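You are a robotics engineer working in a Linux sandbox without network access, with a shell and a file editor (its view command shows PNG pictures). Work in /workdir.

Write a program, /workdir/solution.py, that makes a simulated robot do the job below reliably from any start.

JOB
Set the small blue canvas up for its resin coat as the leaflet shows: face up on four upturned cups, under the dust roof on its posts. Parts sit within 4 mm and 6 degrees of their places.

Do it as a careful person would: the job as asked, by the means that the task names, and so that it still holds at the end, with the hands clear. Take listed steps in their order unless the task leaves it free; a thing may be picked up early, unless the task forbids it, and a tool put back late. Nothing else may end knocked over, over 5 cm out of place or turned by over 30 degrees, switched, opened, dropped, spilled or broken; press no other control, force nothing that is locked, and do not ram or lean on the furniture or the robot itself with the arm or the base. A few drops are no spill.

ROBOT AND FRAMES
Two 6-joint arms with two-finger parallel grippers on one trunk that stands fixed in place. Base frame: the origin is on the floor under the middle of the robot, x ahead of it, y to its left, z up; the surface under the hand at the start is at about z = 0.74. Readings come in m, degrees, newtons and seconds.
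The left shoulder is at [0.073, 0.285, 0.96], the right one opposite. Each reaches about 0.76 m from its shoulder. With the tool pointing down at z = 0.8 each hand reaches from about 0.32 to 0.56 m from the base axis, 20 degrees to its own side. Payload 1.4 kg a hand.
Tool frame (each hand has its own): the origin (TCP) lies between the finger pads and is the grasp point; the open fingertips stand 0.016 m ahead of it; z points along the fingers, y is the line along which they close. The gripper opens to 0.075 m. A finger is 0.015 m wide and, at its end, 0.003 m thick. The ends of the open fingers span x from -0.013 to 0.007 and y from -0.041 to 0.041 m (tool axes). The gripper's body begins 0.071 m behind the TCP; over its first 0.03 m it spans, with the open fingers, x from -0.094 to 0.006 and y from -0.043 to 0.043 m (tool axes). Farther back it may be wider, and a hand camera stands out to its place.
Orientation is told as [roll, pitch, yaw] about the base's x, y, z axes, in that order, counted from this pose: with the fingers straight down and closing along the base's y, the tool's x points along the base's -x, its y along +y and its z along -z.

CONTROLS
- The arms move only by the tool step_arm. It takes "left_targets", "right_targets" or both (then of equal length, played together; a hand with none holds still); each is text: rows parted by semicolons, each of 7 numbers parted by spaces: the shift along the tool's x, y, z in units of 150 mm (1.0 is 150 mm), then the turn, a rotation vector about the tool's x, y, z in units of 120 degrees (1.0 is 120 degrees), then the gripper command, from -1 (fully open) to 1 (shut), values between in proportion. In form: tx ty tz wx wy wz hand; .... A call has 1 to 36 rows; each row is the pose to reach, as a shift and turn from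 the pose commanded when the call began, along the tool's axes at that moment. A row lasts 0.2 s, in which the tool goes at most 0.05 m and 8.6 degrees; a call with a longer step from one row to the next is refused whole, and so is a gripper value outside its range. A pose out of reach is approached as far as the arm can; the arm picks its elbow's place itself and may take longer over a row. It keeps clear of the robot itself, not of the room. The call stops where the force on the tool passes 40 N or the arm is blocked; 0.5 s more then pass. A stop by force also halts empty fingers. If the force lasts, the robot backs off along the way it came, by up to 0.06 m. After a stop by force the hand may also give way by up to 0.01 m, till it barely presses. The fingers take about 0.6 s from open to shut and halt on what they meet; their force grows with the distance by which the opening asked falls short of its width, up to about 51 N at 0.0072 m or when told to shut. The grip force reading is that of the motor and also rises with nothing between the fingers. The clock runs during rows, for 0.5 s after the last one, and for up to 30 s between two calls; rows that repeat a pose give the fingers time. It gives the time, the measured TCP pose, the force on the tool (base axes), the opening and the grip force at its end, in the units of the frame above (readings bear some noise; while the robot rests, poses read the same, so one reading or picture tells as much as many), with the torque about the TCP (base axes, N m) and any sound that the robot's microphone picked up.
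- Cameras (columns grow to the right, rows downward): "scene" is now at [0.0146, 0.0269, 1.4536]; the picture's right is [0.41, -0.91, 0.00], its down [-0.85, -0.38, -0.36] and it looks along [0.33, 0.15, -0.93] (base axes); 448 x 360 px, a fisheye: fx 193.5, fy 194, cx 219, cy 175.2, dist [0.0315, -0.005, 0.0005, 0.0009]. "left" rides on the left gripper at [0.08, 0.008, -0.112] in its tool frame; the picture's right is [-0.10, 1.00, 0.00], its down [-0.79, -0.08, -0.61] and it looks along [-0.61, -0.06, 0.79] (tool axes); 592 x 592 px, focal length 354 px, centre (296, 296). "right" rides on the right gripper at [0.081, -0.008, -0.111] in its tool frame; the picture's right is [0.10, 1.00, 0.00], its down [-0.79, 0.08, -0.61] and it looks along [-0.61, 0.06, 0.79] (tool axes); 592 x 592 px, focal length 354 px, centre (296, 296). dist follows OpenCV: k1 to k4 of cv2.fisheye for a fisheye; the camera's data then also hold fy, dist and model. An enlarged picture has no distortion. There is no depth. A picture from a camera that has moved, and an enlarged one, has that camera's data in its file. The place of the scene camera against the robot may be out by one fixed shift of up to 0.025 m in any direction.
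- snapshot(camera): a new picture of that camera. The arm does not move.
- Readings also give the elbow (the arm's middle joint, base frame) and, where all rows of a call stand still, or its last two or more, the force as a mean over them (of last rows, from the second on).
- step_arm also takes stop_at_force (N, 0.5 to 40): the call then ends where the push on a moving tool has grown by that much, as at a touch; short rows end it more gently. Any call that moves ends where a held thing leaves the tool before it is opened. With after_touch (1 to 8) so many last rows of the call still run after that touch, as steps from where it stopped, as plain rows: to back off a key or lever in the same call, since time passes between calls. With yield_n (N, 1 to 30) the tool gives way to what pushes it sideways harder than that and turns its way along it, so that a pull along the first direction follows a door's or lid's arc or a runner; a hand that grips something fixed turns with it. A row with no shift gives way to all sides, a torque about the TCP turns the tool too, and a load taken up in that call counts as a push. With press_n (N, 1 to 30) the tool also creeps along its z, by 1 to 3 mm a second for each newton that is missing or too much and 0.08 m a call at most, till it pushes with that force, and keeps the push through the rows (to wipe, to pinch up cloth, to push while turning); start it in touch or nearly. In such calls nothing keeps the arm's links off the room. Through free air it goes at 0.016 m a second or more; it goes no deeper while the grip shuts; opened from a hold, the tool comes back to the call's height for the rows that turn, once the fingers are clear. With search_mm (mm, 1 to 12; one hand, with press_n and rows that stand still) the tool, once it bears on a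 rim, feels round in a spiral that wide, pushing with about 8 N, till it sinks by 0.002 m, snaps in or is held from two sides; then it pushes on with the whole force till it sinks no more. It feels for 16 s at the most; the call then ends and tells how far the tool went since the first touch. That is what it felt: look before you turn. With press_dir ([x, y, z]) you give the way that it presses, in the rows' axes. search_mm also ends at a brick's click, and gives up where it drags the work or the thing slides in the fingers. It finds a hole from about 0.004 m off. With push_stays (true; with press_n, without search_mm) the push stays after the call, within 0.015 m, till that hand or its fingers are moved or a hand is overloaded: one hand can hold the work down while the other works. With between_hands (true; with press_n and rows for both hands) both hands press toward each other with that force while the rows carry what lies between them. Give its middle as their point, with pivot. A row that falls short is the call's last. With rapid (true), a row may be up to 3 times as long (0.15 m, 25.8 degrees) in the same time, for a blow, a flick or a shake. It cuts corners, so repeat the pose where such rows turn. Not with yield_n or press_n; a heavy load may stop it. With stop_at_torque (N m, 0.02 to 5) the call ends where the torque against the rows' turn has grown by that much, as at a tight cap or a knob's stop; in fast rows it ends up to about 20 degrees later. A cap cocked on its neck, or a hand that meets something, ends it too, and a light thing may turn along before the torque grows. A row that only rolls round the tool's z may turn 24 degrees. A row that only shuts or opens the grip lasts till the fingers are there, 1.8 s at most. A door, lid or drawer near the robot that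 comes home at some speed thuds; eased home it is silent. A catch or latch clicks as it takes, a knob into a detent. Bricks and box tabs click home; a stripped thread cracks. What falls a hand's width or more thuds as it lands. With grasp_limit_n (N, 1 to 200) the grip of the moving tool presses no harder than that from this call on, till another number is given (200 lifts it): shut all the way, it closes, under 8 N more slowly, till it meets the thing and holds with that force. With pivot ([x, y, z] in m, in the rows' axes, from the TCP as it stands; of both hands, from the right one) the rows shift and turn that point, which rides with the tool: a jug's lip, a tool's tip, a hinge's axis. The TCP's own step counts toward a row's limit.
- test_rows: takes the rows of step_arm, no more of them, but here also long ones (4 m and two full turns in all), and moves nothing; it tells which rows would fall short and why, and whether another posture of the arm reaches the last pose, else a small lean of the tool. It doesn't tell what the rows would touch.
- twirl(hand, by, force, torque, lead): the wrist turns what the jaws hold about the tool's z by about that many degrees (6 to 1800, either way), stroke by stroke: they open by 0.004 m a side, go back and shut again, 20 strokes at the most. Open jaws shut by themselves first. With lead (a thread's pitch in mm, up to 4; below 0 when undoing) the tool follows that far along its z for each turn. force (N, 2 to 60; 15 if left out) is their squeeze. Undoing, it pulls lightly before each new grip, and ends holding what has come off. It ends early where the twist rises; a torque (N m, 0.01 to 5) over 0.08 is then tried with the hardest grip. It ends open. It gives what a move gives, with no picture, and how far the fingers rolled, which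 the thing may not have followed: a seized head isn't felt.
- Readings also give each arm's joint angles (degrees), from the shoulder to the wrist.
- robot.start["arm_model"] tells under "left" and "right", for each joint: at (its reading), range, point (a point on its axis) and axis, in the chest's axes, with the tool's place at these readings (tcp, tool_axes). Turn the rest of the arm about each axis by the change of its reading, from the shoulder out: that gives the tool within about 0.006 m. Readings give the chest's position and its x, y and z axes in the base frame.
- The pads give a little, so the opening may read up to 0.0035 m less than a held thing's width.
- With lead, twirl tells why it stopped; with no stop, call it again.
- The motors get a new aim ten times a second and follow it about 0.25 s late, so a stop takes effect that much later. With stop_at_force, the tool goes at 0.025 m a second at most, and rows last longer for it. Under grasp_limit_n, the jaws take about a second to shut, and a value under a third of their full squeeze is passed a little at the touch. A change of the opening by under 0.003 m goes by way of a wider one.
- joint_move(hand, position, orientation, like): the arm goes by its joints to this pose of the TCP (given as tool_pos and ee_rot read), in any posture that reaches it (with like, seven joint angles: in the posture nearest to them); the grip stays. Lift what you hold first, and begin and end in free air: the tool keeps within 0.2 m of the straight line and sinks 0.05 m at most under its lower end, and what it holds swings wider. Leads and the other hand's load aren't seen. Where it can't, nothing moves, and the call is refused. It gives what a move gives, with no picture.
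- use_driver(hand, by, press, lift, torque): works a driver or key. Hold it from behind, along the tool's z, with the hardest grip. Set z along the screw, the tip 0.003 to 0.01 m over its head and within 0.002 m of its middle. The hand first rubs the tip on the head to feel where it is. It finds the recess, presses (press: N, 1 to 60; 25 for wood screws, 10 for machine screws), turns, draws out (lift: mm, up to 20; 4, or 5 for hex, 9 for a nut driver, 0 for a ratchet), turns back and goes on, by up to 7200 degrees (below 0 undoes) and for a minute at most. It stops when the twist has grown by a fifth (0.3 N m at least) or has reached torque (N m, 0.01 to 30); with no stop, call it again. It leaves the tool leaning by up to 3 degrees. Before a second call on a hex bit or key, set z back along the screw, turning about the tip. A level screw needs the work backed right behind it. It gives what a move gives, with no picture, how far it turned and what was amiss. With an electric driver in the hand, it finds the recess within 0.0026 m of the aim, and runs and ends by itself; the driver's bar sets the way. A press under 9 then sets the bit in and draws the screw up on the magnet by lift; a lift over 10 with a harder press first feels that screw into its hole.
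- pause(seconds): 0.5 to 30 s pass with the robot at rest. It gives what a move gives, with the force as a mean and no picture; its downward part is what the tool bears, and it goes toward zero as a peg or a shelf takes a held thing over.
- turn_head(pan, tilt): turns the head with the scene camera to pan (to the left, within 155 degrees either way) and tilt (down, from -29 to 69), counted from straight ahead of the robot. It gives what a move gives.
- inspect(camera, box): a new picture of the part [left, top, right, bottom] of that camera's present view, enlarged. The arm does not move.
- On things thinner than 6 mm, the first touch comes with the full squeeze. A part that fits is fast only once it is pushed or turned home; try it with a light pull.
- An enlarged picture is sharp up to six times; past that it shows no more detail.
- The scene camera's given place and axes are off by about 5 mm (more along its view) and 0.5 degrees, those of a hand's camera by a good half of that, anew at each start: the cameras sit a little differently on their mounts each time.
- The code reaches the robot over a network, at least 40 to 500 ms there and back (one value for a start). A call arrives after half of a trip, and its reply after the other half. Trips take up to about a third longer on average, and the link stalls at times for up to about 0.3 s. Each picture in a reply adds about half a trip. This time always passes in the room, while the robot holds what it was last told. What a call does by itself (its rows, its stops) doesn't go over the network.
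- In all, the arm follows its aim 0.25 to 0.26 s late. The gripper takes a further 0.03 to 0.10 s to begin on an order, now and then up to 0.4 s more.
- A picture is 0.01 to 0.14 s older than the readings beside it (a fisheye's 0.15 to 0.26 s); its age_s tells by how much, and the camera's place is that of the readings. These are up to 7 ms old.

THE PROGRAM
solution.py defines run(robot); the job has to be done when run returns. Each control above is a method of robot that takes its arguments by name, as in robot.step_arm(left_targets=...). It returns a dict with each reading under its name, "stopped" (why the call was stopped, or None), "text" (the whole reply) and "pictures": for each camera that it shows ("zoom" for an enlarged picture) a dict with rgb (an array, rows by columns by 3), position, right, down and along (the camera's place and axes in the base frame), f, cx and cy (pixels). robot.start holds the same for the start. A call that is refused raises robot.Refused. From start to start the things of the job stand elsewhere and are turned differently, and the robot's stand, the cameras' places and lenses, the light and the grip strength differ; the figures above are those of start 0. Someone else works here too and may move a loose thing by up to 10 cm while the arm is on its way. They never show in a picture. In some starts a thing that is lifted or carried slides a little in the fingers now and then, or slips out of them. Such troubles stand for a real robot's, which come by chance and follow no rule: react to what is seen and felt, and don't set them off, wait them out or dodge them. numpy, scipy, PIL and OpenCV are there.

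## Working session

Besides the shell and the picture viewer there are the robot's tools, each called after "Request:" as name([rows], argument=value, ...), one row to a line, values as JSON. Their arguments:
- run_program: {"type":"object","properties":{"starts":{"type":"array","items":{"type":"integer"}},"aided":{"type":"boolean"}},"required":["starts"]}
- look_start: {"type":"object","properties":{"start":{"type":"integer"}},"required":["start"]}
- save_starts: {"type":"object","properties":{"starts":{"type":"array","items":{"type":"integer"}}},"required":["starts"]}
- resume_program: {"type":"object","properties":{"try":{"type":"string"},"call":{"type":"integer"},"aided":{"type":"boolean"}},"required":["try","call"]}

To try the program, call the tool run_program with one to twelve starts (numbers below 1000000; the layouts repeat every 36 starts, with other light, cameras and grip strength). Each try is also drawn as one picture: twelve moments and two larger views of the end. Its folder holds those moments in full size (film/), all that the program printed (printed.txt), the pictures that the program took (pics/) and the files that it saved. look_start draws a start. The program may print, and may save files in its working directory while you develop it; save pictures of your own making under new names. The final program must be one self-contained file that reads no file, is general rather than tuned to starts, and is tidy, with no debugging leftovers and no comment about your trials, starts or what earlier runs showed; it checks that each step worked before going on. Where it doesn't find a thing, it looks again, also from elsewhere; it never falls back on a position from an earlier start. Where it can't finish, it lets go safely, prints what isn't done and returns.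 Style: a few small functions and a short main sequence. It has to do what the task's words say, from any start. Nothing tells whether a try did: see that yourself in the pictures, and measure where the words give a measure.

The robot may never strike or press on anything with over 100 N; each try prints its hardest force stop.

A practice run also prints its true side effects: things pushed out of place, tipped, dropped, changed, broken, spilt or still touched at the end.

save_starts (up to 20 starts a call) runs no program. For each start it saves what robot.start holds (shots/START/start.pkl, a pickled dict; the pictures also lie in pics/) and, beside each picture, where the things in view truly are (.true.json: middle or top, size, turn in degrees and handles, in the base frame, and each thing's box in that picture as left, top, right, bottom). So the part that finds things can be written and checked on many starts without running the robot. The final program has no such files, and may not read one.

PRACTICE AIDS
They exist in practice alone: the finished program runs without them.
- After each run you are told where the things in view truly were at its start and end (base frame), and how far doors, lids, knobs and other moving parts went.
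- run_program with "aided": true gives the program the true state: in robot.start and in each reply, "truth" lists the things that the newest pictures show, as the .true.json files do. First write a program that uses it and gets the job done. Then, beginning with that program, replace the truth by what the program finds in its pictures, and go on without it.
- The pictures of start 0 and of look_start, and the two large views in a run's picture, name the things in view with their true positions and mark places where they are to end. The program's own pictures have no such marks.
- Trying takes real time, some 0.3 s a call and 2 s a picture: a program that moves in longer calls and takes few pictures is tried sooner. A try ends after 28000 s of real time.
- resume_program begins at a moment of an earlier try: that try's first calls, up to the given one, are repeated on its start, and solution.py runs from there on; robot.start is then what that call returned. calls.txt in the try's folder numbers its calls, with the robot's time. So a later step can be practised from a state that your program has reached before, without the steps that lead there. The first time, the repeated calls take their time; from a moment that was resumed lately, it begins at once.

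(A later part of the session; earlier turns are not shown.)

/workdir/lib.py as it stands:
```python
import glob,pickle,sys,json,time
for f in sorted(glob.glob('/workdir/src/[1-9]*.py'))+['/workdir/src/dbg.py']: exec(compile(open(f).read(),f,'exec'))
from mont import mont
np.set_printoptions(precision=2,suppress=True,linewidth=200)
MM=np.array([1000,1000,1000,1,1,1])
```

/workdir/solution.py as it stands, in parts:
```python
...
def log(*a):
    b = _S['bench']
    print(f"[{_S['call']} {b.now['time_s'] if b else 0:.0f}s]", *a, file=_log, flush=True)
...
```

```bash
cd /workdir && cat src/70_handle.py src/80_job.py
```

```text
# ---------------------------------------------------------------- picking up

# name: heights of the pinch, opening on the way, grip force, width when held, lift that frees it
GRIPS = {"cup": ([.033], .07, 10, .044, .025), "post": ([.075, .087, .099], .036, 60, .012, .045),
         "roof": ([.042], .06, 60, .028, .06), "canvas": ([], FULL_OPEN, 20, CANVAS_THICK, .045)}
APPROACH = .07  # the length of the straight way to a pinch
OUTSIDE = shift(z=-.034)  # from a finger under the canvas to one clear of it
SHORT = .009  # laid this far short of its place, the canvas's far edge comes down on the cups' flat tops
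TOO_HARD = 60  # a strain at which a hand would meet a joint's limit or another part


def ways(bench, way, *what):
    """How each calibrated arm would do something, the least strain first."""
    arms = [arm for arm in bench.arms.values() if arm.calibrated]
    options = [(strain, arm, *how) for arm in arms for strain, *how in [way(arm, *what)]]
    return sorted(options + [(TOO_HARD,)], key=lambda option: option[0])


def least_strain(bench, way, *what):
    return ways(bench, way, *what)[0][0]


def easiest(bench, way, part):
    """The arm that does something with the least strain, and how it does it."""
    _, *how = ways(bench, way, part)[0]
    if not how:
        raise Trouble(f"no arm gets at the {part.name}")
    log('   easiest', how[0].side, round(_, 1))
    return how


TILTS, AROUND = np.r_[-10:85:5, 90:350:10], np.arange(-180, 180, 9)


def pinches(part):
    """Tool poses on a round part, by kind (height and tilt) and by side, and how unhandy each kind is."""
    tilts = TILTS if lean(part.at) > 20 else TILTS[TILTS < 70]
    heights, tilts = np.array(list(itertools.product(GRIPS[part.name][0], tilts))).T
    grasps = np.array([shift(z=height) @ turn("z", AROUND) @ turn("y", -tilt) @ DOWN @ inv(PINCH)
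                       for height, tilt in zip(heights, tilts)])
    return grasps, np.minimum(wrap(tilts) ** 2 / 900, 4) + 20 * heights


def reaching(arm, part, at, grasps):
    """The strain of each grasp on a part at that pose: coming, holding and lifting, with its foot in sight."""
    _, opening, _, _, lift = GRIPS[part.name]
    sight = np.linspace(apply(at, [0, 0, .02]), (at @ grasps @ arm.mount)[..., :3, 3], 24)[2:12]
    screens = arm.obstacles(part, arm.bench.the("tray"), arm.bench.the("holder"))
    hidden = np.clip(1.5 - distance(sight, screens).min(0) / .008, 0, 1.5)
    below = inv(grasps @ arm.mount) @ [0, 0, -.026, 1]
    unseen = np.maximum(np.degrees(np.arctan2(-below[..., 1], below[..., 2])) - 35, 0) * (lean(at) < 20)
    tools = [shift(z=lift) @ at @ grasps] + [at @ grasps @ shift(z=-back) for back in np.linspace(0, APPROACH, 4)]
    return arm.strain(np.array(tools), opening, part).max(0) + 6 * hidden ** 2 + .7 * unseen ** 2


def top_pinch(arm, part, *ends):
    """The easiest pinch that takes a part to its goal, or between two poses: its strain and the tool's pose on it."""
    grasps, unhandy = pinches(part)
    here, there = (reaching(arm, part, at, grasps) for at in ends or (part.at, arm.bench.goal(part)))
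    alike = wrap(AROUND[:, None] - AROUND, part.period or 1) == 0
    strain = here + np.where(alike, there[:, None], np.inf).min(2) + unhandy[:, None]
    return strain.min(), grasps[np.unravel_index(strain.argmin(), strain.shape)]


def next_socket(bench, post):
    """A post's own socket or, if that is easier, a free one in which it can change hands."""
    def strain(place):
        stops = [post.at, tray @ place] + [tray @ post.place] * (place is not post.place)
        return sum(least_strain(bench, top_pinch, post, *ends) for ends in zip(stops, stops[1:]))
    tray = bench.the("tray").at
    free = [other.place for other in bench.all("post") if not bench.seated(other, .02)]
    return min(free, key=strain) if strain(post.place) > 4 else post.place


def half_way(arm, part):
    """For a fallen part, the easiest way to lay it so that it can be stood up: strain, grasp, the tool's last pose."""
    grasps, _ = pinches(part)
    here, there = (reaching(arm, part, at, grasps) for at in (part.at, arm.bench.goal(part)))
    options = []
    for spot, heading in itertools.product((part.home[:3, 3], part.corners().mean(0)), range(0, 360, 15)):
        rest = shift(*spot[:2], TABLE + .002) @ turn("z", heading) @ FALLEN[part.name][0]
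        level = grasps[:, AROUND % 180 == 0]
        laid = reaching(arm, part, rest, level)
        first, second = (strain.min(1) + laid.min(1) for strain in (here, there))
        kind = first.argmin()
        options.append(((first.min() + second.min()) / 2, grasps[kind, here[kind].argmin()],
                        rest @ level[kind, laid[kind].argmin()]))
    return min(options, key=lambda option: option[0])


def take(arm, part, hold):
    """Shuts the fingers on a part and lifts it free."""
    _, _, force, width, lift = GRIPS[part.name]
    arm.grip(0, force, 8)
    if abs(arm.width() - width) > .006:
        raise Trouble(f"the fingers missed the {part.name}")
    arm.held, arm.source, arm.taken, arm.hold = part, arm.tool(), hold, hold
    arm.step((0, 0, lift), settle=2)


def pinch(arm, part, grasp):
    """Comes down on a part, looking twice on the way, and takes it."""
    mark = arm.bench.base(part) if part.name == "post" else part
    arm.travel(part.at @ grasp @ shift(z=-APPROACH), GRIPS[part.name][1])
    arm.register(mark, .006)
    arm.glide(part.at @ grasp @ shift(z=-.03), settle=8)
    arm.register(mark, .002)
    arm.glide(part.at @ grasp)
    hold = inv(arm.tool()) @ part.at
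    take(arm, part, shift(y=-(hold @ grasp @ PINCH)[1, 3]) @ hold)  # the fingers centre it


def pick_from_above(bench, part):
    arm, grasp = easiest(bench, top_pinch, part)
    pinch(arm, part, grasp)


def tipping(at, pitch):
    """Openings, and the canvas's poses as if held, as a pitched hand shuts on its edge and so tips it up."""
    def hinge(x, degrees):
        return shift(x) @ turn("y", degrees) @ shift(-x)
    pivot = .05 if at[2, 3] < TABLE + .04 else CANVAS_HALF  # the block's far edge, or its own on the cups
    rows = np.arange(20)
    tipped = np.interp(rows, [0, 12, 19], [-3.7, min(pitch, 8), pitch])
    askew = np.radians(pitch - tipped)
    snug = (CANVAS_THICK + .02 * np.sin(askew)) / np.cos(askew) - .005
    openings = snug + (FULL_OPEN - snug) * np.maximum(1 - rows / 12, 0)
    raised = np.array([shift(z=max(opening - CANVAS_THICK, 0) / 2) for opening in openings])
    return openings, at @ hinge(pivot, tipped) @ hinge(-CANVAS_HALF, pitch - tipped) @ raised


def edge_ways(arm, at, grasps, short=0):
    """For each pinch on the canvas lying there, or that far short of it: its strain, the best side and pitch."""
    ways = [(at @ turn("z", side) @ shift(-short), pitch) for side in range(0, 360, 90) for pitch in range(6, 30, 2)]
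    strain, canvas = [], arm.bench.the("canvas")
    for way in ways:
        under, shut = tipping(*way)[1][[0, -1], None] @ grasps
        tools = np.array([under @ OUTSIDE, under, shut])
        strain.append(arm.strain(tools, FULL_OPEN, canvas, .5).max(0) + (way[1] / 13) ** 3)
    return np.min(strain, 0), [ways[i] for i in np.argmin(strain, 0)]


def edge_pinch(arm, canvas):
    """The easiest pinch on the canvas's edge: its strain, the tool's pose on the canvas, the side and pitch."""
    slants, rolls = np.array(list(itertools.product(range(-40, 41, 5), (90, -90)))).T
    grasps = (shift(.012 - CANVAS_HALF, 0, CANVAS_THICK / 2) @ turn("z", slants) @ turn("y", 90)
              @ turn("z", rolls) @ inv(PINCH))
    here, ways = edge_ways(arm, canvas.at, grasps)
    strain = here + edge_ways(arm, arm.bench.goal(canvas), grasps, SHORT)[0] + (slants / 25) ** 2
    return strain.min(), grasps[strain.argmin()], ways[strain.argmin()]


def pick_by_edge(bench, canvas):
    """Slips a finger under the canvas and pinches its edge, with the hand as flat as the arm allows."""
    arm, grasp, way = easiest(bench, edge_pinch, canvas)
    openings, poses = tipping(*way)
    tools = poses @ grasp
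    log('   way', round(yaw(way[0])), way[1], 'slant', round(np.degrees(np.arctan2(grasp[1, 2], grasp[0, 2]))))
    arm.travel(shift(z=.025) @ tools[0] @ OUTSIDE, FULL_OPEN)
    fit = bench.refit(canvas, spread=NEARBY / 2)
    if not fit.hidden and (fit.share < .45 or apart(fit.at, canvas.at) > .003):
        raise Trouble("the canvas is not where it was")
    arm.glide(tools[0] @ OUTSIDE, settle=12)
    lead = arm.lead()
    arm.glide(lead @ tools[0], .005, 10)
    arm.glide(lead @ tools, settle=4, opening=openings)
    take(arm, canvas, inv(grasp))


# ---------------------------------------------------------------- putting in place

SLIDE = np.array([.002, .001, .003, 1, 2.5, 1])  # how a held part may lie off, in the tool's axes
SKEW = np.array([.005, 0, .005, .7, 4, .7])  # the same for the canvas, as the head sees it
INWARD = [.0017, .0017, .003, 0]  # a post's aim on each try; a foot that meets the rim slides outward


def fit_held(arm, views, hold, spread):
    """Fits the held part in one view after the other."""
    at, tray, fit = arm.tool() @ hold, arm.bench.the("tray"), None
    spread = about(inv(hold) @ PINCH, spread)
    for view in views:
        fit = arm.held.fit(view, at, np.c_[spread, about(inv(at) @ tray.at, 1) @ view.doubt], arm.bench.parts, fit)
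        at, spread = fit.at, fit.spread
    return fit


def find_held(arm, views, spread):
    """Fits the held part as it lay in the fingers or, if that fits better, slid and swung about the pinch."""
    best = fit_held(arm, views, arm.taken, spread)
    if best.share - best.stray / 300 < .82:
        swings, slides = np.array(list(itertools.product(range(-60, 61, 15), (0, -.008, -.016)))).T
        holds = PINCH @ turn("y", swings) @ inv(PINCH) @ arm.taken @ [shift(z=slide) for slide in slides]
        fits = [best] + [fit_held(arm, views, hold, spread * [2, 1, 2, 1, 3, 1]) for hold in holds]
        best = fits[np.argmax([fit.merit() - fit.stray / 300 for fit in fits] - np.r_[0, .08 + abs(swings) / 1000])]
    if best.share < .45:
        raise Trouble(f"the {arm.held.name} is not to be seen in the fingers")
    return best


def from_head(arm):
    """The head's view of the held part and its place, set right by the tray."""
    bench, tray = arm.bench, arm.bench.the("tray")
    view = bench.look(np.vstack([arm.held.corners(), apply(bench.goal(arm.held), np.c_[CORNERS * .03, [0] * 4])]))
    seen = bench.fit(view, tray, tray.at, NEARBY)
    if seen.share > .45:
        view.at = tray.at @ inv(seen.at) @ view.at
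    elif not seen.hidden:
        raise Trouble("the tray is not where it was")
    return view


def feel(arm):
    """Looks how the held part lies in the fingers and over the tray."""
    part, bench, tray = arm.held, arm.bench, arm.bench.the("tray")
    hand, doubt = arm.register(tray, needed=part.name == "post")
    head = from_head(arm)
    views = {"canvas": [head], "roof": [hand]}.get(part.name, [hand, head])
    head.doubt = doubt * (len(views) > 1)
    if part.name == "post":  # its width, enlarged, tells how far off its foot is
        mouth = apply(bench.goal(part), np.c_[CORNERS * .012, [SOCKET_DEPTH] * 4])
        shaft = apply(arm.tool() @ arm.hold, [(0, 0, -.004), (0, 0, .055)])
        close, _ = arm.register(tray, .001, .1, False, np.vstack([mouth, shaft]))
        hand.at, views = close.at, [close] + views
    part.at = find_held(arm, views, SKEW if part.name == "canvas" else SLIDE).at
    if part.name == "roof":  # the head sees more of it; the wrist gives a little under its weight
        fit = bench.fit(head, part, shift(z=-.002) @ part.at, [.005, .005, 0, .7, .7, 4])
        part.at = fit.at if fit.share > .45 else part.at
    arm.hold = inv(arm.tool()) @ part.at


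def hover(arm, target):
    arm.travel(target @ inv(arm.hold))
    arm.step((0, 0, 0), settle=10)
    feel(arm)


def bring(arm, part, height):
    """Carries a part over its place, turned the way that is easiest as it lies in the fingers."""
    turns = turn("z", np.arange(0, 360, part.period or 6))
    strain = reaching(arm, part, arm.bench.goal(part), turns @ inv(arm.hold))
    part.stop = part.stop @ turns[strain.argmin()]
    hover(arm, shift(z=height + .018) @ arm.bench.goal(part))


def align(arm, target, tolerance):
    """Brings the held part to the target by sight; returns what is left of its offset."""
    part = arm.held
    for gains in [(1, 1)] + [(.8, .5)] * 6:
        way = to_vector(inv(part.at) @ target)
        if norm(way[3:]) > 10 or norm(way[:2]) > .025:
            raise Trouble(f"the {part.name} has slid in the fingers")
        arm.glide(part.at @ from_vector(way * np.repeat(gains, 3)) @ inv(part.at) @ arm.aimed(), .004, 16)
        feel(arm)
        miss = (part.at - target)[:3, 3]
        log('   miss', miss * 1000, to_vector(inv(part.at) @ target)[3:])
        if norm(miss[:2]) < tolerance and abs(miss[2]) < .004 and norm(to_vector(inv(part.at) @ target)[3:]) < 3:
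            break
    if norm(miss[:2]) > 3 * tolerance:
        raise Trouble(f"the {part.name} does not come over its place")
    return miss


def withdraw(arm, way):
    """Shifts the tool that way, as far as the arm reaches."""
    poses = line(arm.aimed(), shift(*way) @ arm.aimed(), 10)
    poses = poses[np.minimum.accumulate(arm.slack(arm.solve(poses))) > -3]
    if len(poses):
        arm.glide(poses, settle=2)


def release(arm, opening):
    arm.held = None
    arm.grip(opening)
    withdraw(arm, -.05 * arm.tool()[:3, 2])


def put_down(arm, tool):
    """Lowers the held part until the tool has that pose, and lets go."""
    arm.travel(shift(z=.05) @ tool)
    arm.glide(tool, .004)
    release(arm, GRIPS[arm.held.name][1])


def turn_round(bench, part):
    arm, grasp, tool = easiest(bench, half_way, part)
    pinch(arm, part, grasp)
    put_down(arm, tool)


def set_down(arm, part):
    """Sets a cup on its pad or, in two stages because of its skirt, the roof on the posts."""
    heights, drop = ([SKIRT + .012, .009], .002) if part.name == "roof" else ([.012], 0)
    bring(arm, part, heights[0])
    for height in heights:
        miss = align(arm, shift(z=height) @ arm.bench.goal(part), .002)
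    arm.step((0, 0, drop - heights[-1]) - .7 * miss, .002, 8)
    log('sunk to', brief(part.at))
    release(arm, GRIPS[part.name][1])


def plant(arm, post):
    """Lowers a post into its socket, at first by little, to see that it has not met the rim."""
    bring(arm, post, SOCKET_DEPTH + .007)
    mouth = shift(z=SOCKET_DEPTH) @ arm.bench.goal(post)
    miss = align(arm, shift(z=.007) @ mouth, .0012)
    inward = np.cross((0, 0, 1), arm.frames(arm.aim)[0][:3, 1]) * INWARD[(post.tries - 1) % len(INWARD)]
    for aside in (inward - .6 * miss, -.5 * inward, 0 * inward, 0 * inward):
        sunk = (mouth - post.at)[2, 3]
        depth, pace, play = (SOCKET_DEPTH, .002, .008) if sunk > .0035 else (.007, .001, .003)
        if apart(post.at, mouth) > play or sunk > SOCKET_DEPTH - .004:
            break
        arm.step((*aside[:2], sunk - depth), pace, 8)
        arm.register(arm.bench.the("tray"), .002, needed=False)
        post.at = arm.tool() @ arm.hold
        log('   foot', (post.at - mouth)[:3, 3] * 1000)
    if apart(post.at, mouth) > .008 or (mouth - post.at)[2, 3] < SOCKET_DEPTH / 2:
        raise Trouble("a post does not enter its socket")
    release(arm, GRIPS["post"][1])


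def lay(arm, canvas):
    """Rests the canvas's far edge on the cups, a little short of its place, and lets the near edge down."""
    way = edge_ways(arm, arm.bench.goal(canvas), inv(arm.hold)[None], SHORT)[1][0]
    log('   lay', round(yaw(way[0])), way[1])
    openings, poses = tipping(*way)
    hover(arm, shift(z=.037) @ poses[-1])
    align(arm, shift(z=.012) @ poses[-1], .002)
    tools, lead = poses[::-1] @ inv(arm.hold), arm.lead()
    arm.glide(lead @ tools[0], .002, 6)
    arm.held, canvas.at = None, way[0]
    arm.glide(line(lead, pose(), len(tools)) @ tools, settle=10, opening=openings[::-1])
    withdraw(arm, arm.aimed()[:3, :3] @ OUTSIDE[:3, 3])


def edge_push(arm, canvas):
    """The easiest push of both fingertips on the edge that is farthest out: its strain, last pose and direction."""
    goal = arm.bench.goal(canvas)
    side = min(goal @ turn("z", np.arange(0, 360, 90)), key=lambda at: (inv(at) @ canvas.at)[0, 3])
    way = max(-apply(inv(side), canvas.corners())[:, 0].min() - CANVAS_HALF, 0) + .008
    finger = np.vstack([np.linspace(FINGER[i], FINGER[i + 1], 20) for i in (0, 3, 4)]) * [1, 0, 1]
    tilts, rolls = np.array([(tilt, 0) for tilt in range(30, 75, 5)] + [(tilt, 180) for tilt in range(-30, 60, 5)]).T
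    ends = side @ turn("y", -tilts) @ DOWN @ turn("z", rolls)
    x, _, z = np.moveaxis(apply(inv(side) @ ends, finger), -1, 0)
    z -= z.min(1, keepdims=True)
    front = np.where(z < .012, x, -1)
    tips = apply(inv(side) @ ends, finger)[..., 2].min(1)
    ends[:, :3, 3] = apply(side, np.c_[-CANVAS_HALF - front.max(1), 0 * tips, .006 - tips])
    overhang = np.maximum(np.where(rolls, 5, 45) - tilts, 0)
    starts = shift(*-way * side[:3, 0]) @ ends
    strain = (arm.strain(np.array([shift(z=.035) @ starts, starts, ends]), FULL_OPEN, canvas, .7).max(0)
              + (overhang / 20) ** 2)
    return strain.min(), ends[strain.argmin()], side[:3, 0], way


def nudge(bench, canvas):
    """Slides the canvas on the cups, watched from the head, until it is square and in place that way."""
    arm, end, along, way = easiest(bench, edge_push, canvas)
    start, goal = shift(*-way * along) @ end, bench.goal(canvas)
    log('   push', along, round(way * 1000), 'tool z', end[:3, 2], 'x', end[:3, 0])
    arm.travel(shift(z=.035) @ start, FULL_OPEN)
    arm.register(bench.the("tray"), needed=False)
    arm.glide(start, .005, 8)
    way -= .005
    for _ in range(6):
        arm.step(way * along, .0015, 10)
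        left = (end - arm.tool())[:3, 3] @ along
        guess = shift(*along * ((goal - canvas.at)[:3, 3] @ along - left + .001)) @ canvas.at
        fit = bench.refit(canvas, guess, 1.5 * NEARBY)
        way = min(left + .003, (goal - fit.at)[:3, 3] @ along - .0005)
        log('   left', round(left * 1000, 1), round(way * 1000, 1))
        if way < .0007:
            break
    canvas.at = fit.at
    arm.step(-.008 * along, settle=0)
    withdraw(arm, (0, 0, .03))


# ---------------------------------------------------------------- the job

# The leaflet's steps. Kind of part: its places in the tray, their height, how to pick and to put it.
STEPS = {"cup": (PADS, FLOOR, pick_from_above, set_down),
         "canvas": ([(0, 0)], FLOOR + CUP_HEIGHT, pick_by_edge, lay),
         "post": (SOCKETS, FLOOR, pick_from_above, plant),
         "roof": ([(0, 0)], FLOOR + POST_LENGTH - SKIRT, pick_from_above, set_down)}
TOLERANCE = {"cup": .0032, "canvas": .0022, "post": .005, "roof": .0027}
TRIES = 10


def plan(bench):
    """Gives each part its place, the farthest first, and lists the parts in their order."""
    def remoteness(at):
        return apart(at, links("right", np.zeros(6))[0])
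    order = []
    for name, (spots, height, _, _) in STEPS.items():
        parts = sorted(bench.all(name), key=lambda part: remoteness(part.at), reverse=name == "cup")
        places = sorted((shift(*spot, height) for spot in spots), key=lambda at: -remoteness(bench.the("tray").at @ at))
        for part, place in zip(parts, places):
            part.place = part.stop = place
        order += parts
    return order


def back_off(arm):
    """Gets a hand clear after a trouble, with what it still holds; what it has lost is expected below."""
    part, bench = arm.held, arm.bench
    if part or abs(arm.aim - arm.rest).max() > 3:
        bench.call("pause", seconds=1.5)
        if part and arm.width() > .005:
            return withdraw(arm, (0, 0, .035))
        if part:
            part.at = bench.resting(part, part.at)
        release(arm, max(arm.opening, min(arm.width() + .03, FULL_OPEN)))


def within_reach(bench, way, part):
    return least_strain(bench, way, part) < TOO_HARD / 2


def move(bench, part, aside):
    """One try at bringing a part to its place or nearer to it or, if it is to go aside, back to where it was."""
    tray, (_, _, pick, put) = bench.the("tray"), STEPS[part.name]
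    part.tries += 1
    for needed in (tray, bench.base(part), part):
        if needed.lost:
            bench.scout(needed)
        needed.touched = True
    if aside or not bench.carrier(part):
        part.stop = inv(tray.at) @ part.home if aside else part.place
    fallen = part.name in FALLEN and lean(part.at) > 45 and not bench.carrier(part)
    if fallen and part.name == "post" and not within_reach(bench, top_pinch, part):
        part.at = part.at @ shift(z=POST_LENGTH) @ DOWN
    if fallen and not within_reach(bench, top_pinch, part):
        turn_round(bench, part)
    elif part.name == "canvas" and not aside and bench.seated(part, .045) and within_reach(bench, edge_push, part):
        nudge(bench, part)
    elif aside or not bench.seated(part, TOLERANCE[part.name]):
        if not bench.carrier(part):
            part.stop = next_socket(bench, part) if part.name == "post" else part.stop
            pick(bench, part)
        put(bench.carrier(part), part)
        part.at = bench.goal(part)


def undone(bench, order):
    """The parts that are not in place; one that was, or that has had many tries, may lie a little farther off."""
    for part in order:
        part.done = bench.seated(part, TOLERANCE[part.name] + .0009 * (part.done or part.tries > TRIES / 2))
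    return [part for part in order if not part.done]


def work(bench, order):
    """Moves the part in hand, else the first that is due or what covers it, and then looks at all again."""
    while due := undone(bench, order):
        part = next(filter(bench.carrier, order), bench.cover(due[0]) or due[0])
        if part.tries == TRIES:
            return
        if not attempt(move, bench, part, part.name in COVERS.get(due[0].name, [])):
            for arm in bench.arms.values():
                attempt(back_off, arm)
        if not bench.carrier(part) or part.tries % 2 == 0:
            attempt(bench.update)


def attempt(action, *arguments):
    try:
        action(*arguments)
    except Trouble as trouble:
        print("Trouble:", trouble)
        return False
    return True


def prepare(bench):
    """Maps the table, again with the head turned otherwise where a part is not seen, and calibrates the arms."""
    for pan, tilt in [(-10, 58), (-25, 52), (-8, 55)]:
        mapped = attempt(bench.survey, pan, tilt)
        if mapped and not any(part.lost for part in bench.parts):
            break
    if not mapped or bench.the("tray").lost:
        raise Trouble("the tray and the parts are not to be found")
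    for arm, _ in itertools.product(bench.arms.values(), range(3)):
        if not (arm.calibrated or attempt(arm.calibrate)):
            attempt(bench.update)


def clear_hands(bench):
    for arm in bench.arms.values():
        if arm.held:
            attempt(put_down, arm, arm.source)
        attempt(arm.park)


def run(robot):
    bench, left = Bench(robot), list(STEPS)
    if attempt(prepare, bench):
        order = plan(bench)
        work(bench, order)
        left = [part.name for part in undone(bench, order)]
    clear_hands(bench)
    print("Not in place: " + ", ".join(left) if left else "The canvas lies on its cups under the roof.")
```

```bash
cd /workdir && cat > build.sh <<'E'
#!/bin/bash
# build.sh [extra files appended]; without extras: the final program, log lines stripped
cd /workdir
if [ $# = 0 ]; then cat src/[1-9]*.py | grep -v '^ *log(' > solution.py; else cat src/[1-9]*.py "$@" > solution.py; fi
python3 - <<'P'
import re
s=open('/workdir/solution.py').read()
s=re.sub(r'\n{4,}','\n\n\n',s)
s=re.sub(r'\n\n\n(    def )',r'\n\n\1',s)
s=re.sub(r'\n+(# -{20,})',r'\n\n\n\1',s)
open('/workdir/solution.py','w').write(s.rstrip()+'\n')
P
python3 -m py_compile solution.py
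E
./build.sh; wc -l solution.py; awk 'length>120' solution.py; python3 -m pyflakes solution.py; grep -n "log" solution.py; python3 -m pycodestyle --max-line-length=120 solution.py | head
```

```text
1493 solution.py
86:        r, g, b = cv2.split(np.log(self.smooth + 12))
python3.13: No module named pyflakes
python3.13: No module named pycodestyle
```

```bash
cd /workdir && cat sum.py fin.py; ls; ls */043_start79 2>/dev/null | head -20
```

```text
"""sum.py PREFIX: one line per move"""
import sys,glob,re
for run in sorted(glob.glob(f'/workdir/runs/{sys.argv[1]}*')):
    print('##',run.split('/')[-1]); cur=None; L=[]
    for l in open(run+'/log.txt'):
        m=re.match(r'\[(\d+) \d+s\]\s+(.*)',l)
        if not m: continue
        c,t=m[1],' '.join(m[2].split()).replace('[ ','[')
        if t.startswith('=='): L.append([f"{c} {t.split()[1]}"]); n=0
        elif not L: 
            if 'TROUBLE' in t: print(c,t)
        elif t.startswith('easiest'): L[-1].append(t.split()[1][0]+t.split()[2])
        elif t.startswith('miss'):
            n+=1
            if L[-1][-1].startswith('m#'): L[-1].pop()
            L[-1].append(f"m#{n}")
        elif t.startswith('foot'): L[-1].append('f'+re.sub(r'(-?\d+\.\d*)',lambda m:str(round(float(m[1]))),t[5:]))
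        elif t.startswith(('way','lay ','left')): L[-1].append(t)
        elif t.startswith(('TROUBLE','STOPPED','SOUND')): L[-1].append(f'@{c} '+t[:110])
    print(' | '.join(' '.join(x) for x in L))
"""fin.py PREFIX...: true and estimated final offsets"""
from lib import *
import os
for run in sorted(sum((glob.glob(f'runs/{p}*') for p in sys.argv[1:]),[])):
    run=os.path.basename(run); F=loadfits(run); d=F[max(F)]
    T=d['truth']; tr=[x for x in T if x['name']=='drip tray']
    if not tr: print(run,'no tray'); continue
    tr=tr[0]; fr=shift(*tr['centre'][:2],TABLE)@turn('z',tr['yaw']); tray=[a for nm,a,_ in d['parts'] if nm=='tray'][0]
    s=run
    for nm in ('canvas','roof'):
        t=[x for x in T if x['name'].split()[-1]==nm]
        e=d['at'] if d['name']==nm else [a for n,a,_ in d['parts'] if n==nm][0]
        if t: s+=f" {nm} true {((np.array(t[0]['centre'])-tr['centre'])[:2]*1000).round(1)} {wrap(t[0]['yaw']-tr['yaw'],90):.0f} est {((e-tray)[:2,3]*1000).round(1)} {wrap(yaw(e)-yaw(tray),90):.1f}"
    s+=' cups '+str([round(float(1000*norm(PADS-apply(inv(fr),x['centre'])[:2],axis=1).min()),1) for x in T if x['name']=='riser cup'])
    print(s)
print(tr)
__pycache__
a1.py
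a10.py
a2.py
a3.py
a4.py
a5.py
a6.py
a7.py
a8.py
a9.py
b1.py
b2.py
b3.py
b4.py
b5.py
b6.py
b7.py
b8.py
b9.py
build.sh
c1.py
c2.py
c3.py
c4.py
c5.py
c6.py
cal.pkl
d1.py
d10.py
d2.py
d3.py
d4.py
d5.py
d6.py
d7.py
d8.py
d9.py
dump.py
dump.txt
e1.py
e2.py
e3.py
e4.py
e5.py
e6.py
e7.py
ed.py
ev.sh
fin.py
h1.py
h10.py
h11.py
h2.py
h3.py
h4.py
h5.py
h6.py
h7.py
h8.py
h9.py
heldposts.pkl
lay.py
lg.sh
lib.py
log.txt
mkresume.py
mont.py
p1.py
p2.py
p3.py
p4.py
pics
postpicks.pkl
r1.txt
r2.txt
reg.py
runs
shots
show.py
sl.sh
solution.py
src
src_ctx2
src_ctx3
src_ctx4
src_ctx5
src_ctx6
src_ctx7
src_ctx8
src_ctx8b
st.py
start0
sum.py
t1.py
calls.txt
film
film.png
fit001.jpg
fit002.jpg
fit003.jpg
fit004.jpg
fit005.jpg
fit006.jpg
fit007.jpg
fit008.jpg
fit009.jpg
fit010.jpg
fit011.jpg
fit012.jpg
fit013.jpg
fit014.jpg
fit015.jpg
fit016.jpg
fit017.jpg
```

Request:
run_program(starts=[108,109,110,111,112,117])

```text
start 108: the program ran to its end; ended at 842 s after 461 calls; force stops 0; side effects: none; picture: runs/044_start108/film.png
truly, at the start (base frame, m): drip tray middle [0.41, 0.006, 0.753], turned -89.0 degrees; riser cup middle [0.324, -0.191, 0.762], turned 137.0 degrees; riser cup middle [0.315, -0.303, 0.762], turned -92.0 degrees; riser cup middle [0.263, -0.378, 0.762], turned -162.0 degrees; riser cup middle [0.342, -0.423, 0.762], turned -107.0 degrees; small blue canvas middle [0.471, -0.265, 0.784], turned -90.0 degrees; roof post middle [0.41, -0.383, 0.804], turned -90.0 degrees; roof post middle [0.454, -0.383, 0.804], turned -90.0 degrees; roof post middle [0.498, -0.383, 0.804], turned -90.0 degrees; roof post middle [0.542, -0.383, 0.804], turned -90.0 degrees; dust roof middle [0.394, 0.288, 0.766], turned 80.0 degrees; yellow t-shirt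 middle [0.443, -0.631, 0.766], its own corners (two of the hem, then the upper outer ends) [[0.461, -0.639, 0.741], [0.427, -0.581, 0.741], [0.405, -0.544, 0.745], [0.509, -0.704, 0.741]], the middle of its top edge [0.442, -0.516, 0.741], 24% lying open; canvas block middle [0.471, -0.265, 0.757], turned -90.0 degrees; post holder middle [0.476, -0.383, 0.753], turned -90.0 degrees; coating leaflet middle [0.657, 0.048, 0.873], turned -85.0 degrees
truly, at the end (base frame, m): drip tray middle [0.41, 0.005, 0.753], turned -89.0 degrees; riser cup middle [0.359, 0.053, 0.766], turned -18.0 degrees; riser cup middle [0.36, -0.047, 0.766], turned -65.0 degrees; small blue canvas middle [0.41, 0.005, 0.798], turned -89.0 degrees; roof post middle [0.493, 0.111, 0.804], turned -15.0 degrees; roof post middle [0.323, 0.108, 0.804], turned -16.0 degrees; roof post middle [0.497, -0.099, 0.804], turned -59.0 degrees; roof post middle [0.327, -0.102, 0.804], turned -40.0 degrees; dust roof middle [0.409, 0.006, 0.87], turned 91.0 degrees; red tape gun middle [0.445, 0.539, 0.769], turned 10.0 degrees; yellow t-shirt middle [0.443, -0.631, 0.766], its own corners (two of the hem, then the upper outer ends) [[0.461, -0.639, 0.741], [0.427, -0.581, 0.741], [0.405, -0.544, 0.745], [0.509, -0.704, 0.741]], the middle of its top edge [0.442, -0.516, 0.741], 24% lying open; brown carton back bottom flap middle [0.322, 0.815, 0.751], turned to 0.0 degrees (shut 90.0, open 0.0); post holder middle [0.471, -0.382, 0.753], turned -90.0 degrees
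truly, parts that move: brown carton back bottom flap turns from 90 (shut) to 0 (open) degrees: 0 at the start, 0 to 0 on the way, 0 at the end; brown carton right bottom flap turns from 90 (shut) to 0 (open) degrees: -0 at the start, -0 to -0 on the way, -0 at the end; brown carton right wall turns from 90 (shut) to 0 (open) degrees: 2 at the start, 2 to 2 on the way, 2 at the end
The canvas lies on its cups under the roof.

start 109: the program ran to its end; ended at 670 s after 422 calls; force stops 0; side effects: none; picture: runs/044_start109/film.png
truly, at the start (base frame, m): drip tray middle [0.519, -0.25, 0.753], turned 91.0 degrees; riser cup middle [0.356, -0.571, 0.762], turned 128.0 degrees; riser cup middle [0.339, -0.41, 0.762], turned 28.0 degrees; riser cup middle [0.352, -0.171, 0.762], turned -71.0 degrees; small blue canvas middle [0.578, -0.453, 0.784], turned -96.0 degrees; roof post middle [0.445, -0.592, 0.804], turned -87.0 degrees; roof post middle [0.489, -0.589, 0.804], turned -87.0 degrees; roof post middle [0.533, -0.587, 0.804], turned -87.0 degrees; roof post middle [0.577, -0.584, 0.804], turned -87.0 degrees; dust roof middle [0.46, 0.044, 0.766], turned -173.0 degrees; post holder middle [0.511, -0.588, 0.753], turned -87.0 degrees; yellow t-shirt middle [0.493, -0.831, 0.766], its own corners (two of the hem, then the upper outer ends) [[0.511, -0.839, 0.741], [0.477, -0.78, 0.741], [0.455, -0.744, 0.745], [0.559, -0.904, 0.741]], the middle of its top edge [0.493, -0.716, 0.741], 24% lying open
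truly, at the end (base frame, m): drip tray middle [0.518, -0.25, 0.753], turned 91.0 degrees; riser cup middle [0.566, -0.198, 0.766], turned 180.0 degrees; riser cup middle [0.47, -0.301, 0.766], turned 53.0 degrees; riser cup middle [0.468, -0.201, 0.766], turned -82.0 degrees; small blue canvas middle [0.519, -0.249, 0.798], turned -88.0 degrees; roof post middle [0.601, -0.143, 0.804], turned -35.0 degrees; roof post middle [0.606, -0.353, 0.804], turned -57.0 degrees; roof post middle [0.431, -0.147, 0.804], turned -38.0 degrees; roof post middle [0.436, -0.357, 0.804], turned -71.0 degrees; dust roof middle [0.516, -0.25, 0.87], turned 91.0 degrees; brown carton back bottom flap middle [0.372, 0.615, 0.751], turned to 0.0 degrees (shut 90.0, open 0.0); brown carton front bottom flap middle [0.372, 0.765, 0.742], turned to 0.0 degrees (shut 90.0, open 0.0); brown carton back wall middle [0.461, 0.615, 0.751], turned to 178.0 degrees (shut 90.0, open 0.0); brown carton left bottom flap middle [0.376, 0.8, 0.748], turned to 0.0 degrees (shut 90.0, open 0.0)
truly, parts that move: brown carton back bottom flap turns from 90 (shut) to 0 (open) degrees: 0 at the start, 0 to 0 on the way, 0 at the end; brown carton front bottom flap turns from 90 (shut) to 0 (open) degrees: 0 at the start, 0 to 0 on the way, 0 at the end; brown carton back wall turns from 90 (shut) to 0 (open) degrees: 178 at the start, 178 to 178 on the way, 178 at the end; brown carton left bottom flap turns from 90 (shut) to 0 (open) degrees: 0 at the start, 0 to 0 on the way, 0 at the end; brown carton right bottom flap turns from 90 (shut) to 0 (open) degrees: -0 at the start, -0 to -0 on the way, -0 at the end; brown carton right wall turns from 90 (shut) to 0 (open) degrees: 2 at the start, 2 to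 2 on the way, 2 at the end
The canvas lies on its cups under the roof.

start 110: the program ran to its end; ended at 798 s after 465 calls; force stops 0; side effects: none; picture: runs/044_start110/film.png
truly, at the start (base frame, m): drip tray middle [0.429, 0.034, 0.753], turned -3.0 degrees; riser cup middle [0.31, -0.139, 0.762], turned -91.0 degrees; riser cup middle [0.306, -0.259, 0.762], turned -1.0 degrees; riser cup middle [0.336, -0.333, 0.762], turned -14.0 degrees; riser cup middle [0.384, -0.177, 0.762], turned -114.0 degrees; small blue canvas middle [0.521, -0.204, 0.784], turned -93.0 degrees; roof post middle [0.431, -0.337, 0.804], turned -90.0 degrees; roof post middle [0.475, -0.336, 0.804], turned -90.0 degrees; roof post middle [0.519, -0.336, 0.804], turned -90.0 degrees; roof post middle [0.563, -0.336, 0.804], turned -90.0 degrees; dust roof middle [0.422, 0.317, 0.766], turned 167.0 degrees; yellow t-shirt middle [0.443, -0.581, 0.766], its own corners (two of the hem, then the upper outer ends) [[0.461, -0.589, 0.741], [0.427, -0.531, 0.741], [0.405, -0.494, 0.745], [0.509, -0.654, 0.741]], the middle of its top edge [0.442, -0.466, 0.741], 24% lying open; post holder middle [0.497, -0.336, 0.753], turned -90.0 degrees; canvas block middle [0.521, -0.204, 0.757], turned -93.0 degrees; coating leaflet middle [0.677, 0.111, 0.873], turned -90.0 degrees
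truly, at the end (base frame, m): drip tray middle [0.428, 0.034, 0.753], turned -3.0 degrees; riser cup middle [0.382, 0.085, 0.766], turned -89.0 degrees; riser cup middle [0.376, -0.015, 0.766], turned 32.0 degrees; small blue canvas middle [0.428, 0.035, 0.798], turned 177.0 degrees; roof post middle [0.538, 0.114, 0.804], turned -22.0 degrees; roof post middle [0.529, -0.056, 0.804], turned -56.0 degrees; roof post middle [0.328, 0.124, 0.804], turned -32.0 degrees; roof post middle [0.319, -0.046, 0.804], turned -38.0 degrees; dust roof middle [0.427, 0.035, 0.87], turned 177.0 degrees; yellow t-shirt middle [0.443, -0.581, 0.766], its own corners (two of the hem, then the upper outer ends) [[0.461, -0.589, 0.741], [0.427, -0.531, 0.741], [0.405, -0.494, 0.745], [0.509, -0.654, 0.741]], the middle of its top edge [0.442, -0.466, 0.741], 24% lying open; red tape gun middle [0.445, 0.589, 0.769], turned 10.0 degrees
truly, parts that move: brown carton right bottom flap turns from 90 (shut) to 0 (open) degrees: -0 at the start, -0 to -0 on the way, -0 at the end; brown carton back bottom flap turns from 90 (shut) to 0 (open) degrees: 0 at the start, 0 to 0 on the way, 0 at the end
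The canvas lies on its cups under the roof.

start 111: the program ran to its end; ended at 810 s after 429 calls; force stops 0; side effects: none; picture: runs/044_start111/film.png
truly, at the start (base frame, m): drip tray middle [0.504, -0.033, 0.753], turned -82.0 degrees; riser cup middle [0.323, -0.139, 0.762], turned -155.0 degrees; riser cup middle [0.34, -0.244, 0.762], turned -108.0 degrees; riser cup middle [0.404, -0.378, 0.762], turned 8.0 degrees; riser cup middle [0.419, -0.217, 0.762], turned 5.0 degrees; small blue canvas middle [0.571, -0.257, 0.784], turned -88.0 degrees; roof post middle [0.532, -0.374, 0.804], turned -90.0 degrees; roof post middle [0.576, -0.374, 0.804], turned -90.0 degrees; roof post middle [0.62, -0.375, 0.804], turned -90.0 degrees; dust roof middle [0.472, 0.279, 0.766], turned -172.0 degrees; canvas block middle [0.571, -0.257, 0.757], turned -88.0 degrees; post holder middle [0.554, -0.374, 0.753], turned -90.0 degrees; yellow t-shirt middle [0.493, -0.631, 0.766], its own corners (two of the hem, then the upper outer ends) [[0.511, -0.639, 0.741], [0.477, -0.581, 0.741], [0.455, -0.544, 0.745], [0.559, -0.704, 0.741]], the middle of its top edge [0.492, -0.516, 0.741], 24% lying open
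truly, at the end (base frame, m): drip tray middle [0.503, -0.032, 0.753], turned -82.0 degrees; riser cup middle [0.447, 0.009, 0.766], turned -152.0 degrees; riser cup middle [0.462, -0.089, 0.766], turned -88.0 degrees; small blue canvas middle [0.504, -0.032, 0.798], turned -82.0 degrees; roof post middle [0.572, 0.083, 0.804], turned -40.0 degrees; roof post middle [0.602, -0.125, 0.804], turned -62.0 degrees; roof post middle [0.404, 0.059, 0.804], turned -27.0 degrees; roof post middle [0.434, -0.148, 0.804], turned -57.0 degrees; dust roof middle [0.503, -0.033, 0.87], turned 98.0 degrees; yellow t-shirt middle [0.493, -0.631, 0.766], its own corners (two of the hem, then the upper outer ends) [[0.511, -0.639, 0.741], [0.477, -0.581, 0.741], [0.455, -0.544, 0.745], [0.559, -0.704, 0.741]], the middle of its top edge [0.492, -0.516, 0.741], 24% lying open; brown carton back bottom flap middle [0.372, 0.815, 0.751], turned to 0.0 degrees (shut 90.0, open 0.0)
truly, parts that move: brown carton back bottom flap turns from 90 (shut) to 0 (open) degrees: 0 at the start, 0 to 0 on the way, 0 at the end; brown carton right bottom flap turns from 90 (shut) to 0 (open) degrees: -0 at the start, -0 to -0 on the way, -0 at the end
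The canvas lies on its cups under the roof.

start 112: the program ran to its end; ended at 190 s after 172 calls; force stops 0; side effects: none; picture: runs/044_start112/film.png
truly, at the start (base frame, m): drip tray middle [0.406, 0.05, 0.753], turned -93.0 degrees; riser cup middle [0.237, -0.159, 0.762], turned 74.0 degrees; riser cup middle [0.276, -0.261, 0.762], turned -90.0 degrees; riser cup middle [0.268, -0.337, 0.762], turned 74.0 degrees; riser cup middle [0.654, -0.334, 0.762], turned -93.0 degrees; small blue canvas middle [0.427, -0.193, 0.784], turned -94.0 degrees; roof post middle [0.343, -0.317, 0.804], turned -89.0 degrees; roof post middle [0.387, -0.316, 0.804], turned -89.0 degrees; roof post middle [0.431, -0.315, 0.804], turned -89.0 degrees; roof post middle [0.475, -0.314, 0.804], turned -89.0 degrees; dust roof middle [0.375, 0.324, 0.766], turned -13.0 degrees; post holder middle [0.409, -0.316, 0.753], turned -89.0 degrees; yellow t-shirt middle [0.393, -0.581, 0.766], its own corners (two of the hem, then the upper outer ends) [[0.411, -0.589, 0.741], [0.377, -0.531, 0.741], [0.355, -0.494, 0.745], [0.459, -0.654, 0.741]], the middle of its top edge [0.392, -0.466, 0.741], 24% lying open; coating leaflet middle [0.64, 0.082, 0.873], turned -87.0 degrees
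truly, at the end (base frame, m): drip tray middle [0.406, 0.05, 0.753], turned -93.0 degrees; riser cup middle [0.237, -0.159, 0.762], turned 74.0 degrees; riser cup middle [0.276, -0.261, 0.762], turned -90.0 degrees; riser cup middle [0.268, -0.337, 0.762], turned 74.0 degrees; riser cup middle [0.712, -0.239, 0.762], turned 29.0 degrees; small blue canvas middle [0.427, -0.193, 0.784], turned -94.0 degrees; roof post middle [0.343, -0.317, 0.804], turned -89.0 degrees; roof post middle [0.387, -0.316, 0.804], turned -89.0 degrees; roof post middle [0.431, -0.315, 0.804], turned -89.0 degrees; roof post middle [0.475, -0.314, 0.804], turned -89.0 degrees; dust roof middle [0.375, 0.324, 0.766], turned -13.0 degrees; yellow t-shirt middle [0.393, -0.581, 0.766], its own corners (two of the hem, then the upper outer ends) [[0.411, -0.589, 0.741], [0.377, -0.531, 0.741], [0.355, -0.494, 0.745], [0.459, -0.654, 0.741]], the middle of its top edge [0.392, -0.466, 0.741], 24% lying open; red tape gun middle [0.395, 0.589, 0.769], turned 10.0 degrees; brown carton back bottom flap middle [0.273, 0.865, 0.751], turned to 0.0 degrees (shut 90.0, open 0.0); post holder middle [0.409, -0.316, 0.753], turned -89.0 degrees
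truly, parts that move: brown carton back bottom flap turns from 90 (shut) to 0 (open) degrees: 0 at the start, 0 to 0 on the way, 0 at the end; brown carton right wall turns from 90 (shut) to 0 (open) degrees: 2 at the start, 2 to 2 on the way, 2 at the end
Trouble: the right arm stopped: stopped in row 6 (right hand): the held thing left the tool; the commanded pose is now the measured one
Trouble: no arm gets at the cup
Trouble: no arm gets at the cup
Trouble: no arm gets at the cup
Trouble: no arm gets at the cup
Trouble: no arm gets at the cup
Trouble: no arm gets at the cup
Trouble: no arm gets at the cup
Trouble: no arm gets at the cup
Trouble: no arm gets at the cup
Not in place: cup, cup, cup, cup, canvas, post, post, post, post, roof

start 117: the program ran to its end; ended at 784 s after 437 calls; force stops 0; side effects: none; picture: runs/044_start117/film.png
truly, at the start (base frame, m): drip tray middle [0.416, 0.063, 0.753], turned -88.0 degrees; riser cup middle [0.276, -0.121, 0.762], turned 163.0 degrees; riser cup middle [0.35, -0.241, 0.762], turned 80.0 degrees; riser cup middle [0.324, -0.33, 0.762], turned 13.0 degrees; riser cup middle [0.351, -0.155, 0.762], turned 178.0 degrees; small blue canvas middle [0.492, -0.204, 0.784], turned -88.0 degrees; roof post middle [0.442, -0.34, 0.804], turned -85.0 degrees; roof post middle [0.485, -0.336, 0.804], turned -85.0 degrees; roof post middle [0.529, -0.332, 0.804], turned -85.0 degrees; roof post middle [0.573, -0.328, 0.804], turned -85.0 degrees; dust roof middle [0.436, 0.33, 0.766], turned -90.0 degrees; yellow t-shirt middle [0.443, -0.581, 0.766], its own corners (two of the hem, then the upper outer ends) [[0.461, -0.589, 0.741], [0.427, -0.531, 0.741], [0.405, -0.494, 0.745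], [0.509, -0.654, 0.741]], the middle of its top edge [0.442, -0.466, 0.741], 24% lying open; coating leaflet middle [0.661, 0.128, 0.873], turned -92.0 degrees; canvas block middle [0.492, -0.204, 0.757], turned -88.0 degrees; post holder middle [0.507, -0.334, 0.753], turned -85.0 degrees
truly, at the end (base frame, m): drip tray middle [0.416, 0.063, 0.753], turned -88.0 degrees; riser cup middle [0.365, 0.11, 0.766], turned 125.0 degrees; riser cup middle [0.369, 0.011, 0.766], turned 65.0 degrees; small blue canvas middle [0.416, 0.063, 0.798], turned -177.0 degrees; roof post middle [0.497, 0.171, 0.804], turned 1.0 degrees; roof post middle [0.327, 0.165, 0.804], turned -19.0 degrees; roof post middle [0.505, -0.039, 0.804], turned -51.0 degrees; roof post middle [0.336, -0.045, 0.804], turned -39.0 degrees; dust roof middle [0.415, 0.062, 0.87], turned -88.0 degrees; yellow t-shirt middle [0.443, -0.581, 0.766], its own corners (two of the hem, then the upper outer ends) [[0.461, -0.589, 0.741], [0.427, -0.531, 0.741], [0.405, -0.494, 0.745], [0.509, -0.654, 0.741]], the middle of its top edge [0.442, -0.466, 0.741], 24% lying open; red tape gun middle [0.445, 0.589, 0.769], turned 10.0 degrees
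truly, parts that move: brown carton right bottom flap turns from 90 (shut) to 0 (open) degrees: -0 at the start, -0 to -0 on the way, -0 at the end; brown carton back bottom flap turns from 90 (shut) to 0 (open) degrees: 0 at the start, 0 to 0 on the way, 0 at the end
The canvas lies on its cups under the roof.
```

View /workdir/runs/044_start112/film.png

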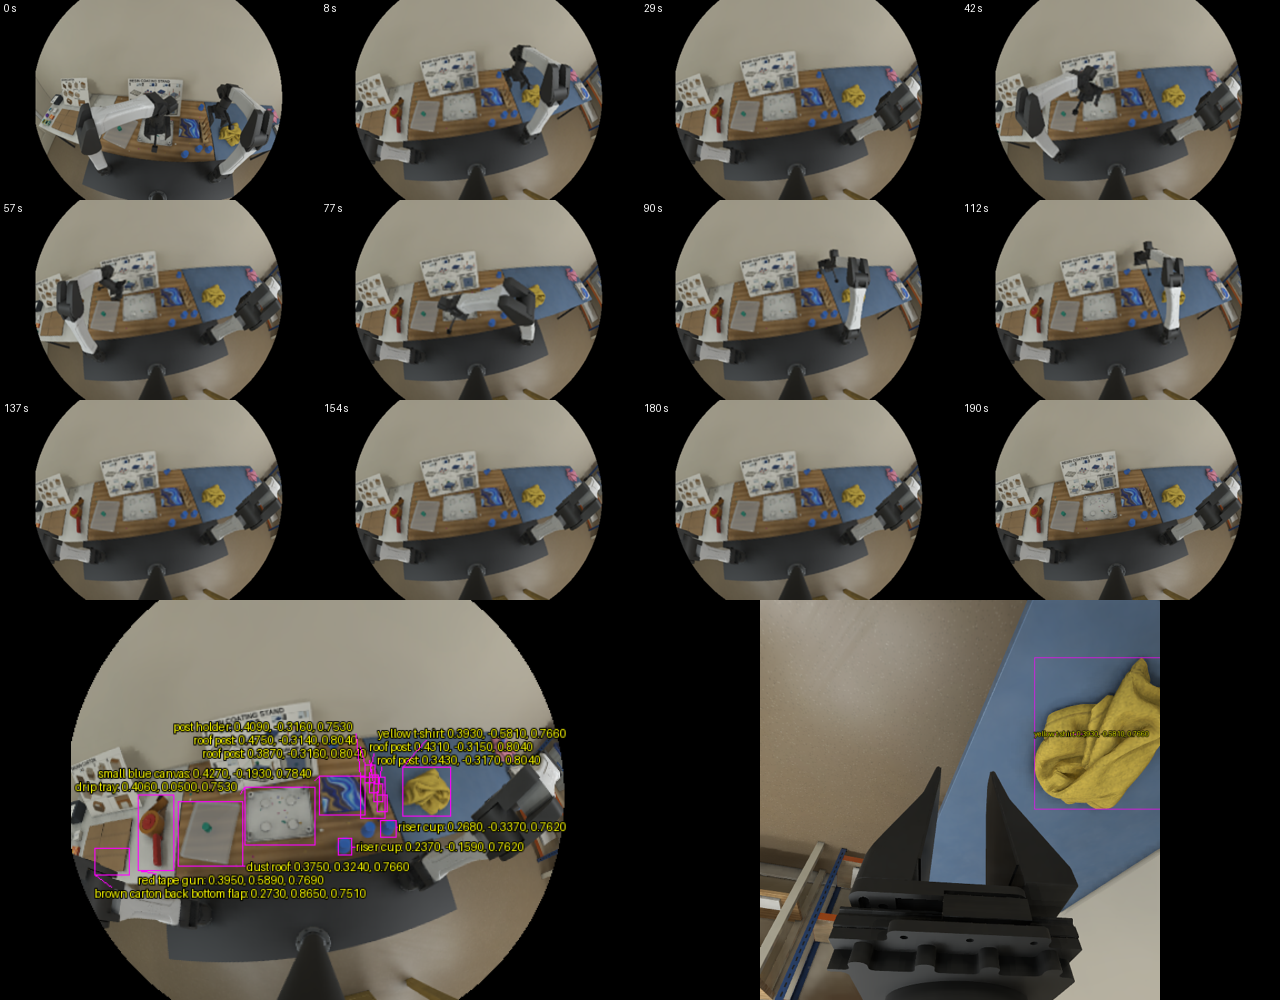

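```bash
cd /workdir; cp solution.py solution_044.py; sed -n 50,85p runs/044_start112/calls.txt | cut -c1-220; ls runs/044_start112/pics | tail -120 | head -40; cat lib.py mkresume.py
```

```text
50 110.0 s pause
51 111.7 s step_arm
52 114.8 s step_arm
53 115.7 s joint_move
54 120.2 s step_arm
55 120.4 s inspect
56 120.7 s inspect
57 121.0 s inspect
58 121.3 s inspect
59 121.7 s inspect
60 122.2 s inspect
61 122.9 s inspect
62 123.4 s inspect
63 124.1 s inspect
64 124.5 s inspect
65 125.0 s inspect
66 125.4 s inspect
67 125.8 s inspect
68 126.1 s inspect
69 137.4 s inspect
70 137.7 s inspect
71 138.0 s inspect
72 138.4 s inspect
73 138.7 s inspect
74 139.1 s inspect
75 140.1 s inspect
76 140.3 s inspect
77 140.7 s inspect
78 140.9 s inspect
79 141.5 s inspect
80 141.9 s inspect
81 142.7 s inspect
82 143.2 s inspect
83 144.1 s inspect
84 144.4 s inspect
85 145.4 s inspect
133_zoom.json
133_zoom.png
134_zoom.json
134_zoom.png
135_zoom.json
135_zoom.png
136_zoom.json
136_zoom.png
137_zoom.json
137_zoom.png
139_zoom.json
139_zoom.png
140_zoom.json
140_zoom.png
141_zoom.json
141_zoom.png
142_zoom.json
142_zoom.png
143_zoom.json
143_zoom.png
144_zoom.json
144_zoom.png
145_zoom.json
145_zoom.png
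146_zoom.json
146_zoom.png
147_zoom.json
147_zoom.png
148_zoom.json
148_zoom.png
149_zoom.json
149_zoom.png
150_zoom.json
150_zoom.png
151_zoom.json
151_zoom.png
152_zoom.json
152_zoom.png
153_zoom.json
153_zoom.png
import glob,pickle,sys,json,time
for f in sorted(glob.glob('/workdir/src/[1-9]*.py'))+['/workdir/src/dbg.py']: exec(compile(open(f).read(),f,'exec'))
from mont import mont
np.set_printoptions(precision=2,suppress=True,linewidth=200)
MM=np.array([1000,1000,1000,1,1,1])
"""mkresume.py RUN CALL [snippet]: solution.py that resumes after CALL with the state just before call CALL+1."""
import sys,pickle,base64,subprocess
run,call=sys.argv[1],int(sys.argv[2])
with open(f'runs/{run}/states.pkl','rb') as f:
    while True:
        try: n,st=pickle.load(f)
        except EOFError: break
        if n==call+1: break
body=open(sys.argv[3]).read() if len(sys.argv)>3 else 'def run(robot):\n    work(*restore(robot))\n'
open('/tmp/res.py','w').write(f"STATE={base64.b64encode(pickle.dumps(st))!r}\nCALL0={call}\n"+body)
subprocess.run(['./build.sh','src/dev.py','/tmp/res.py'])
```

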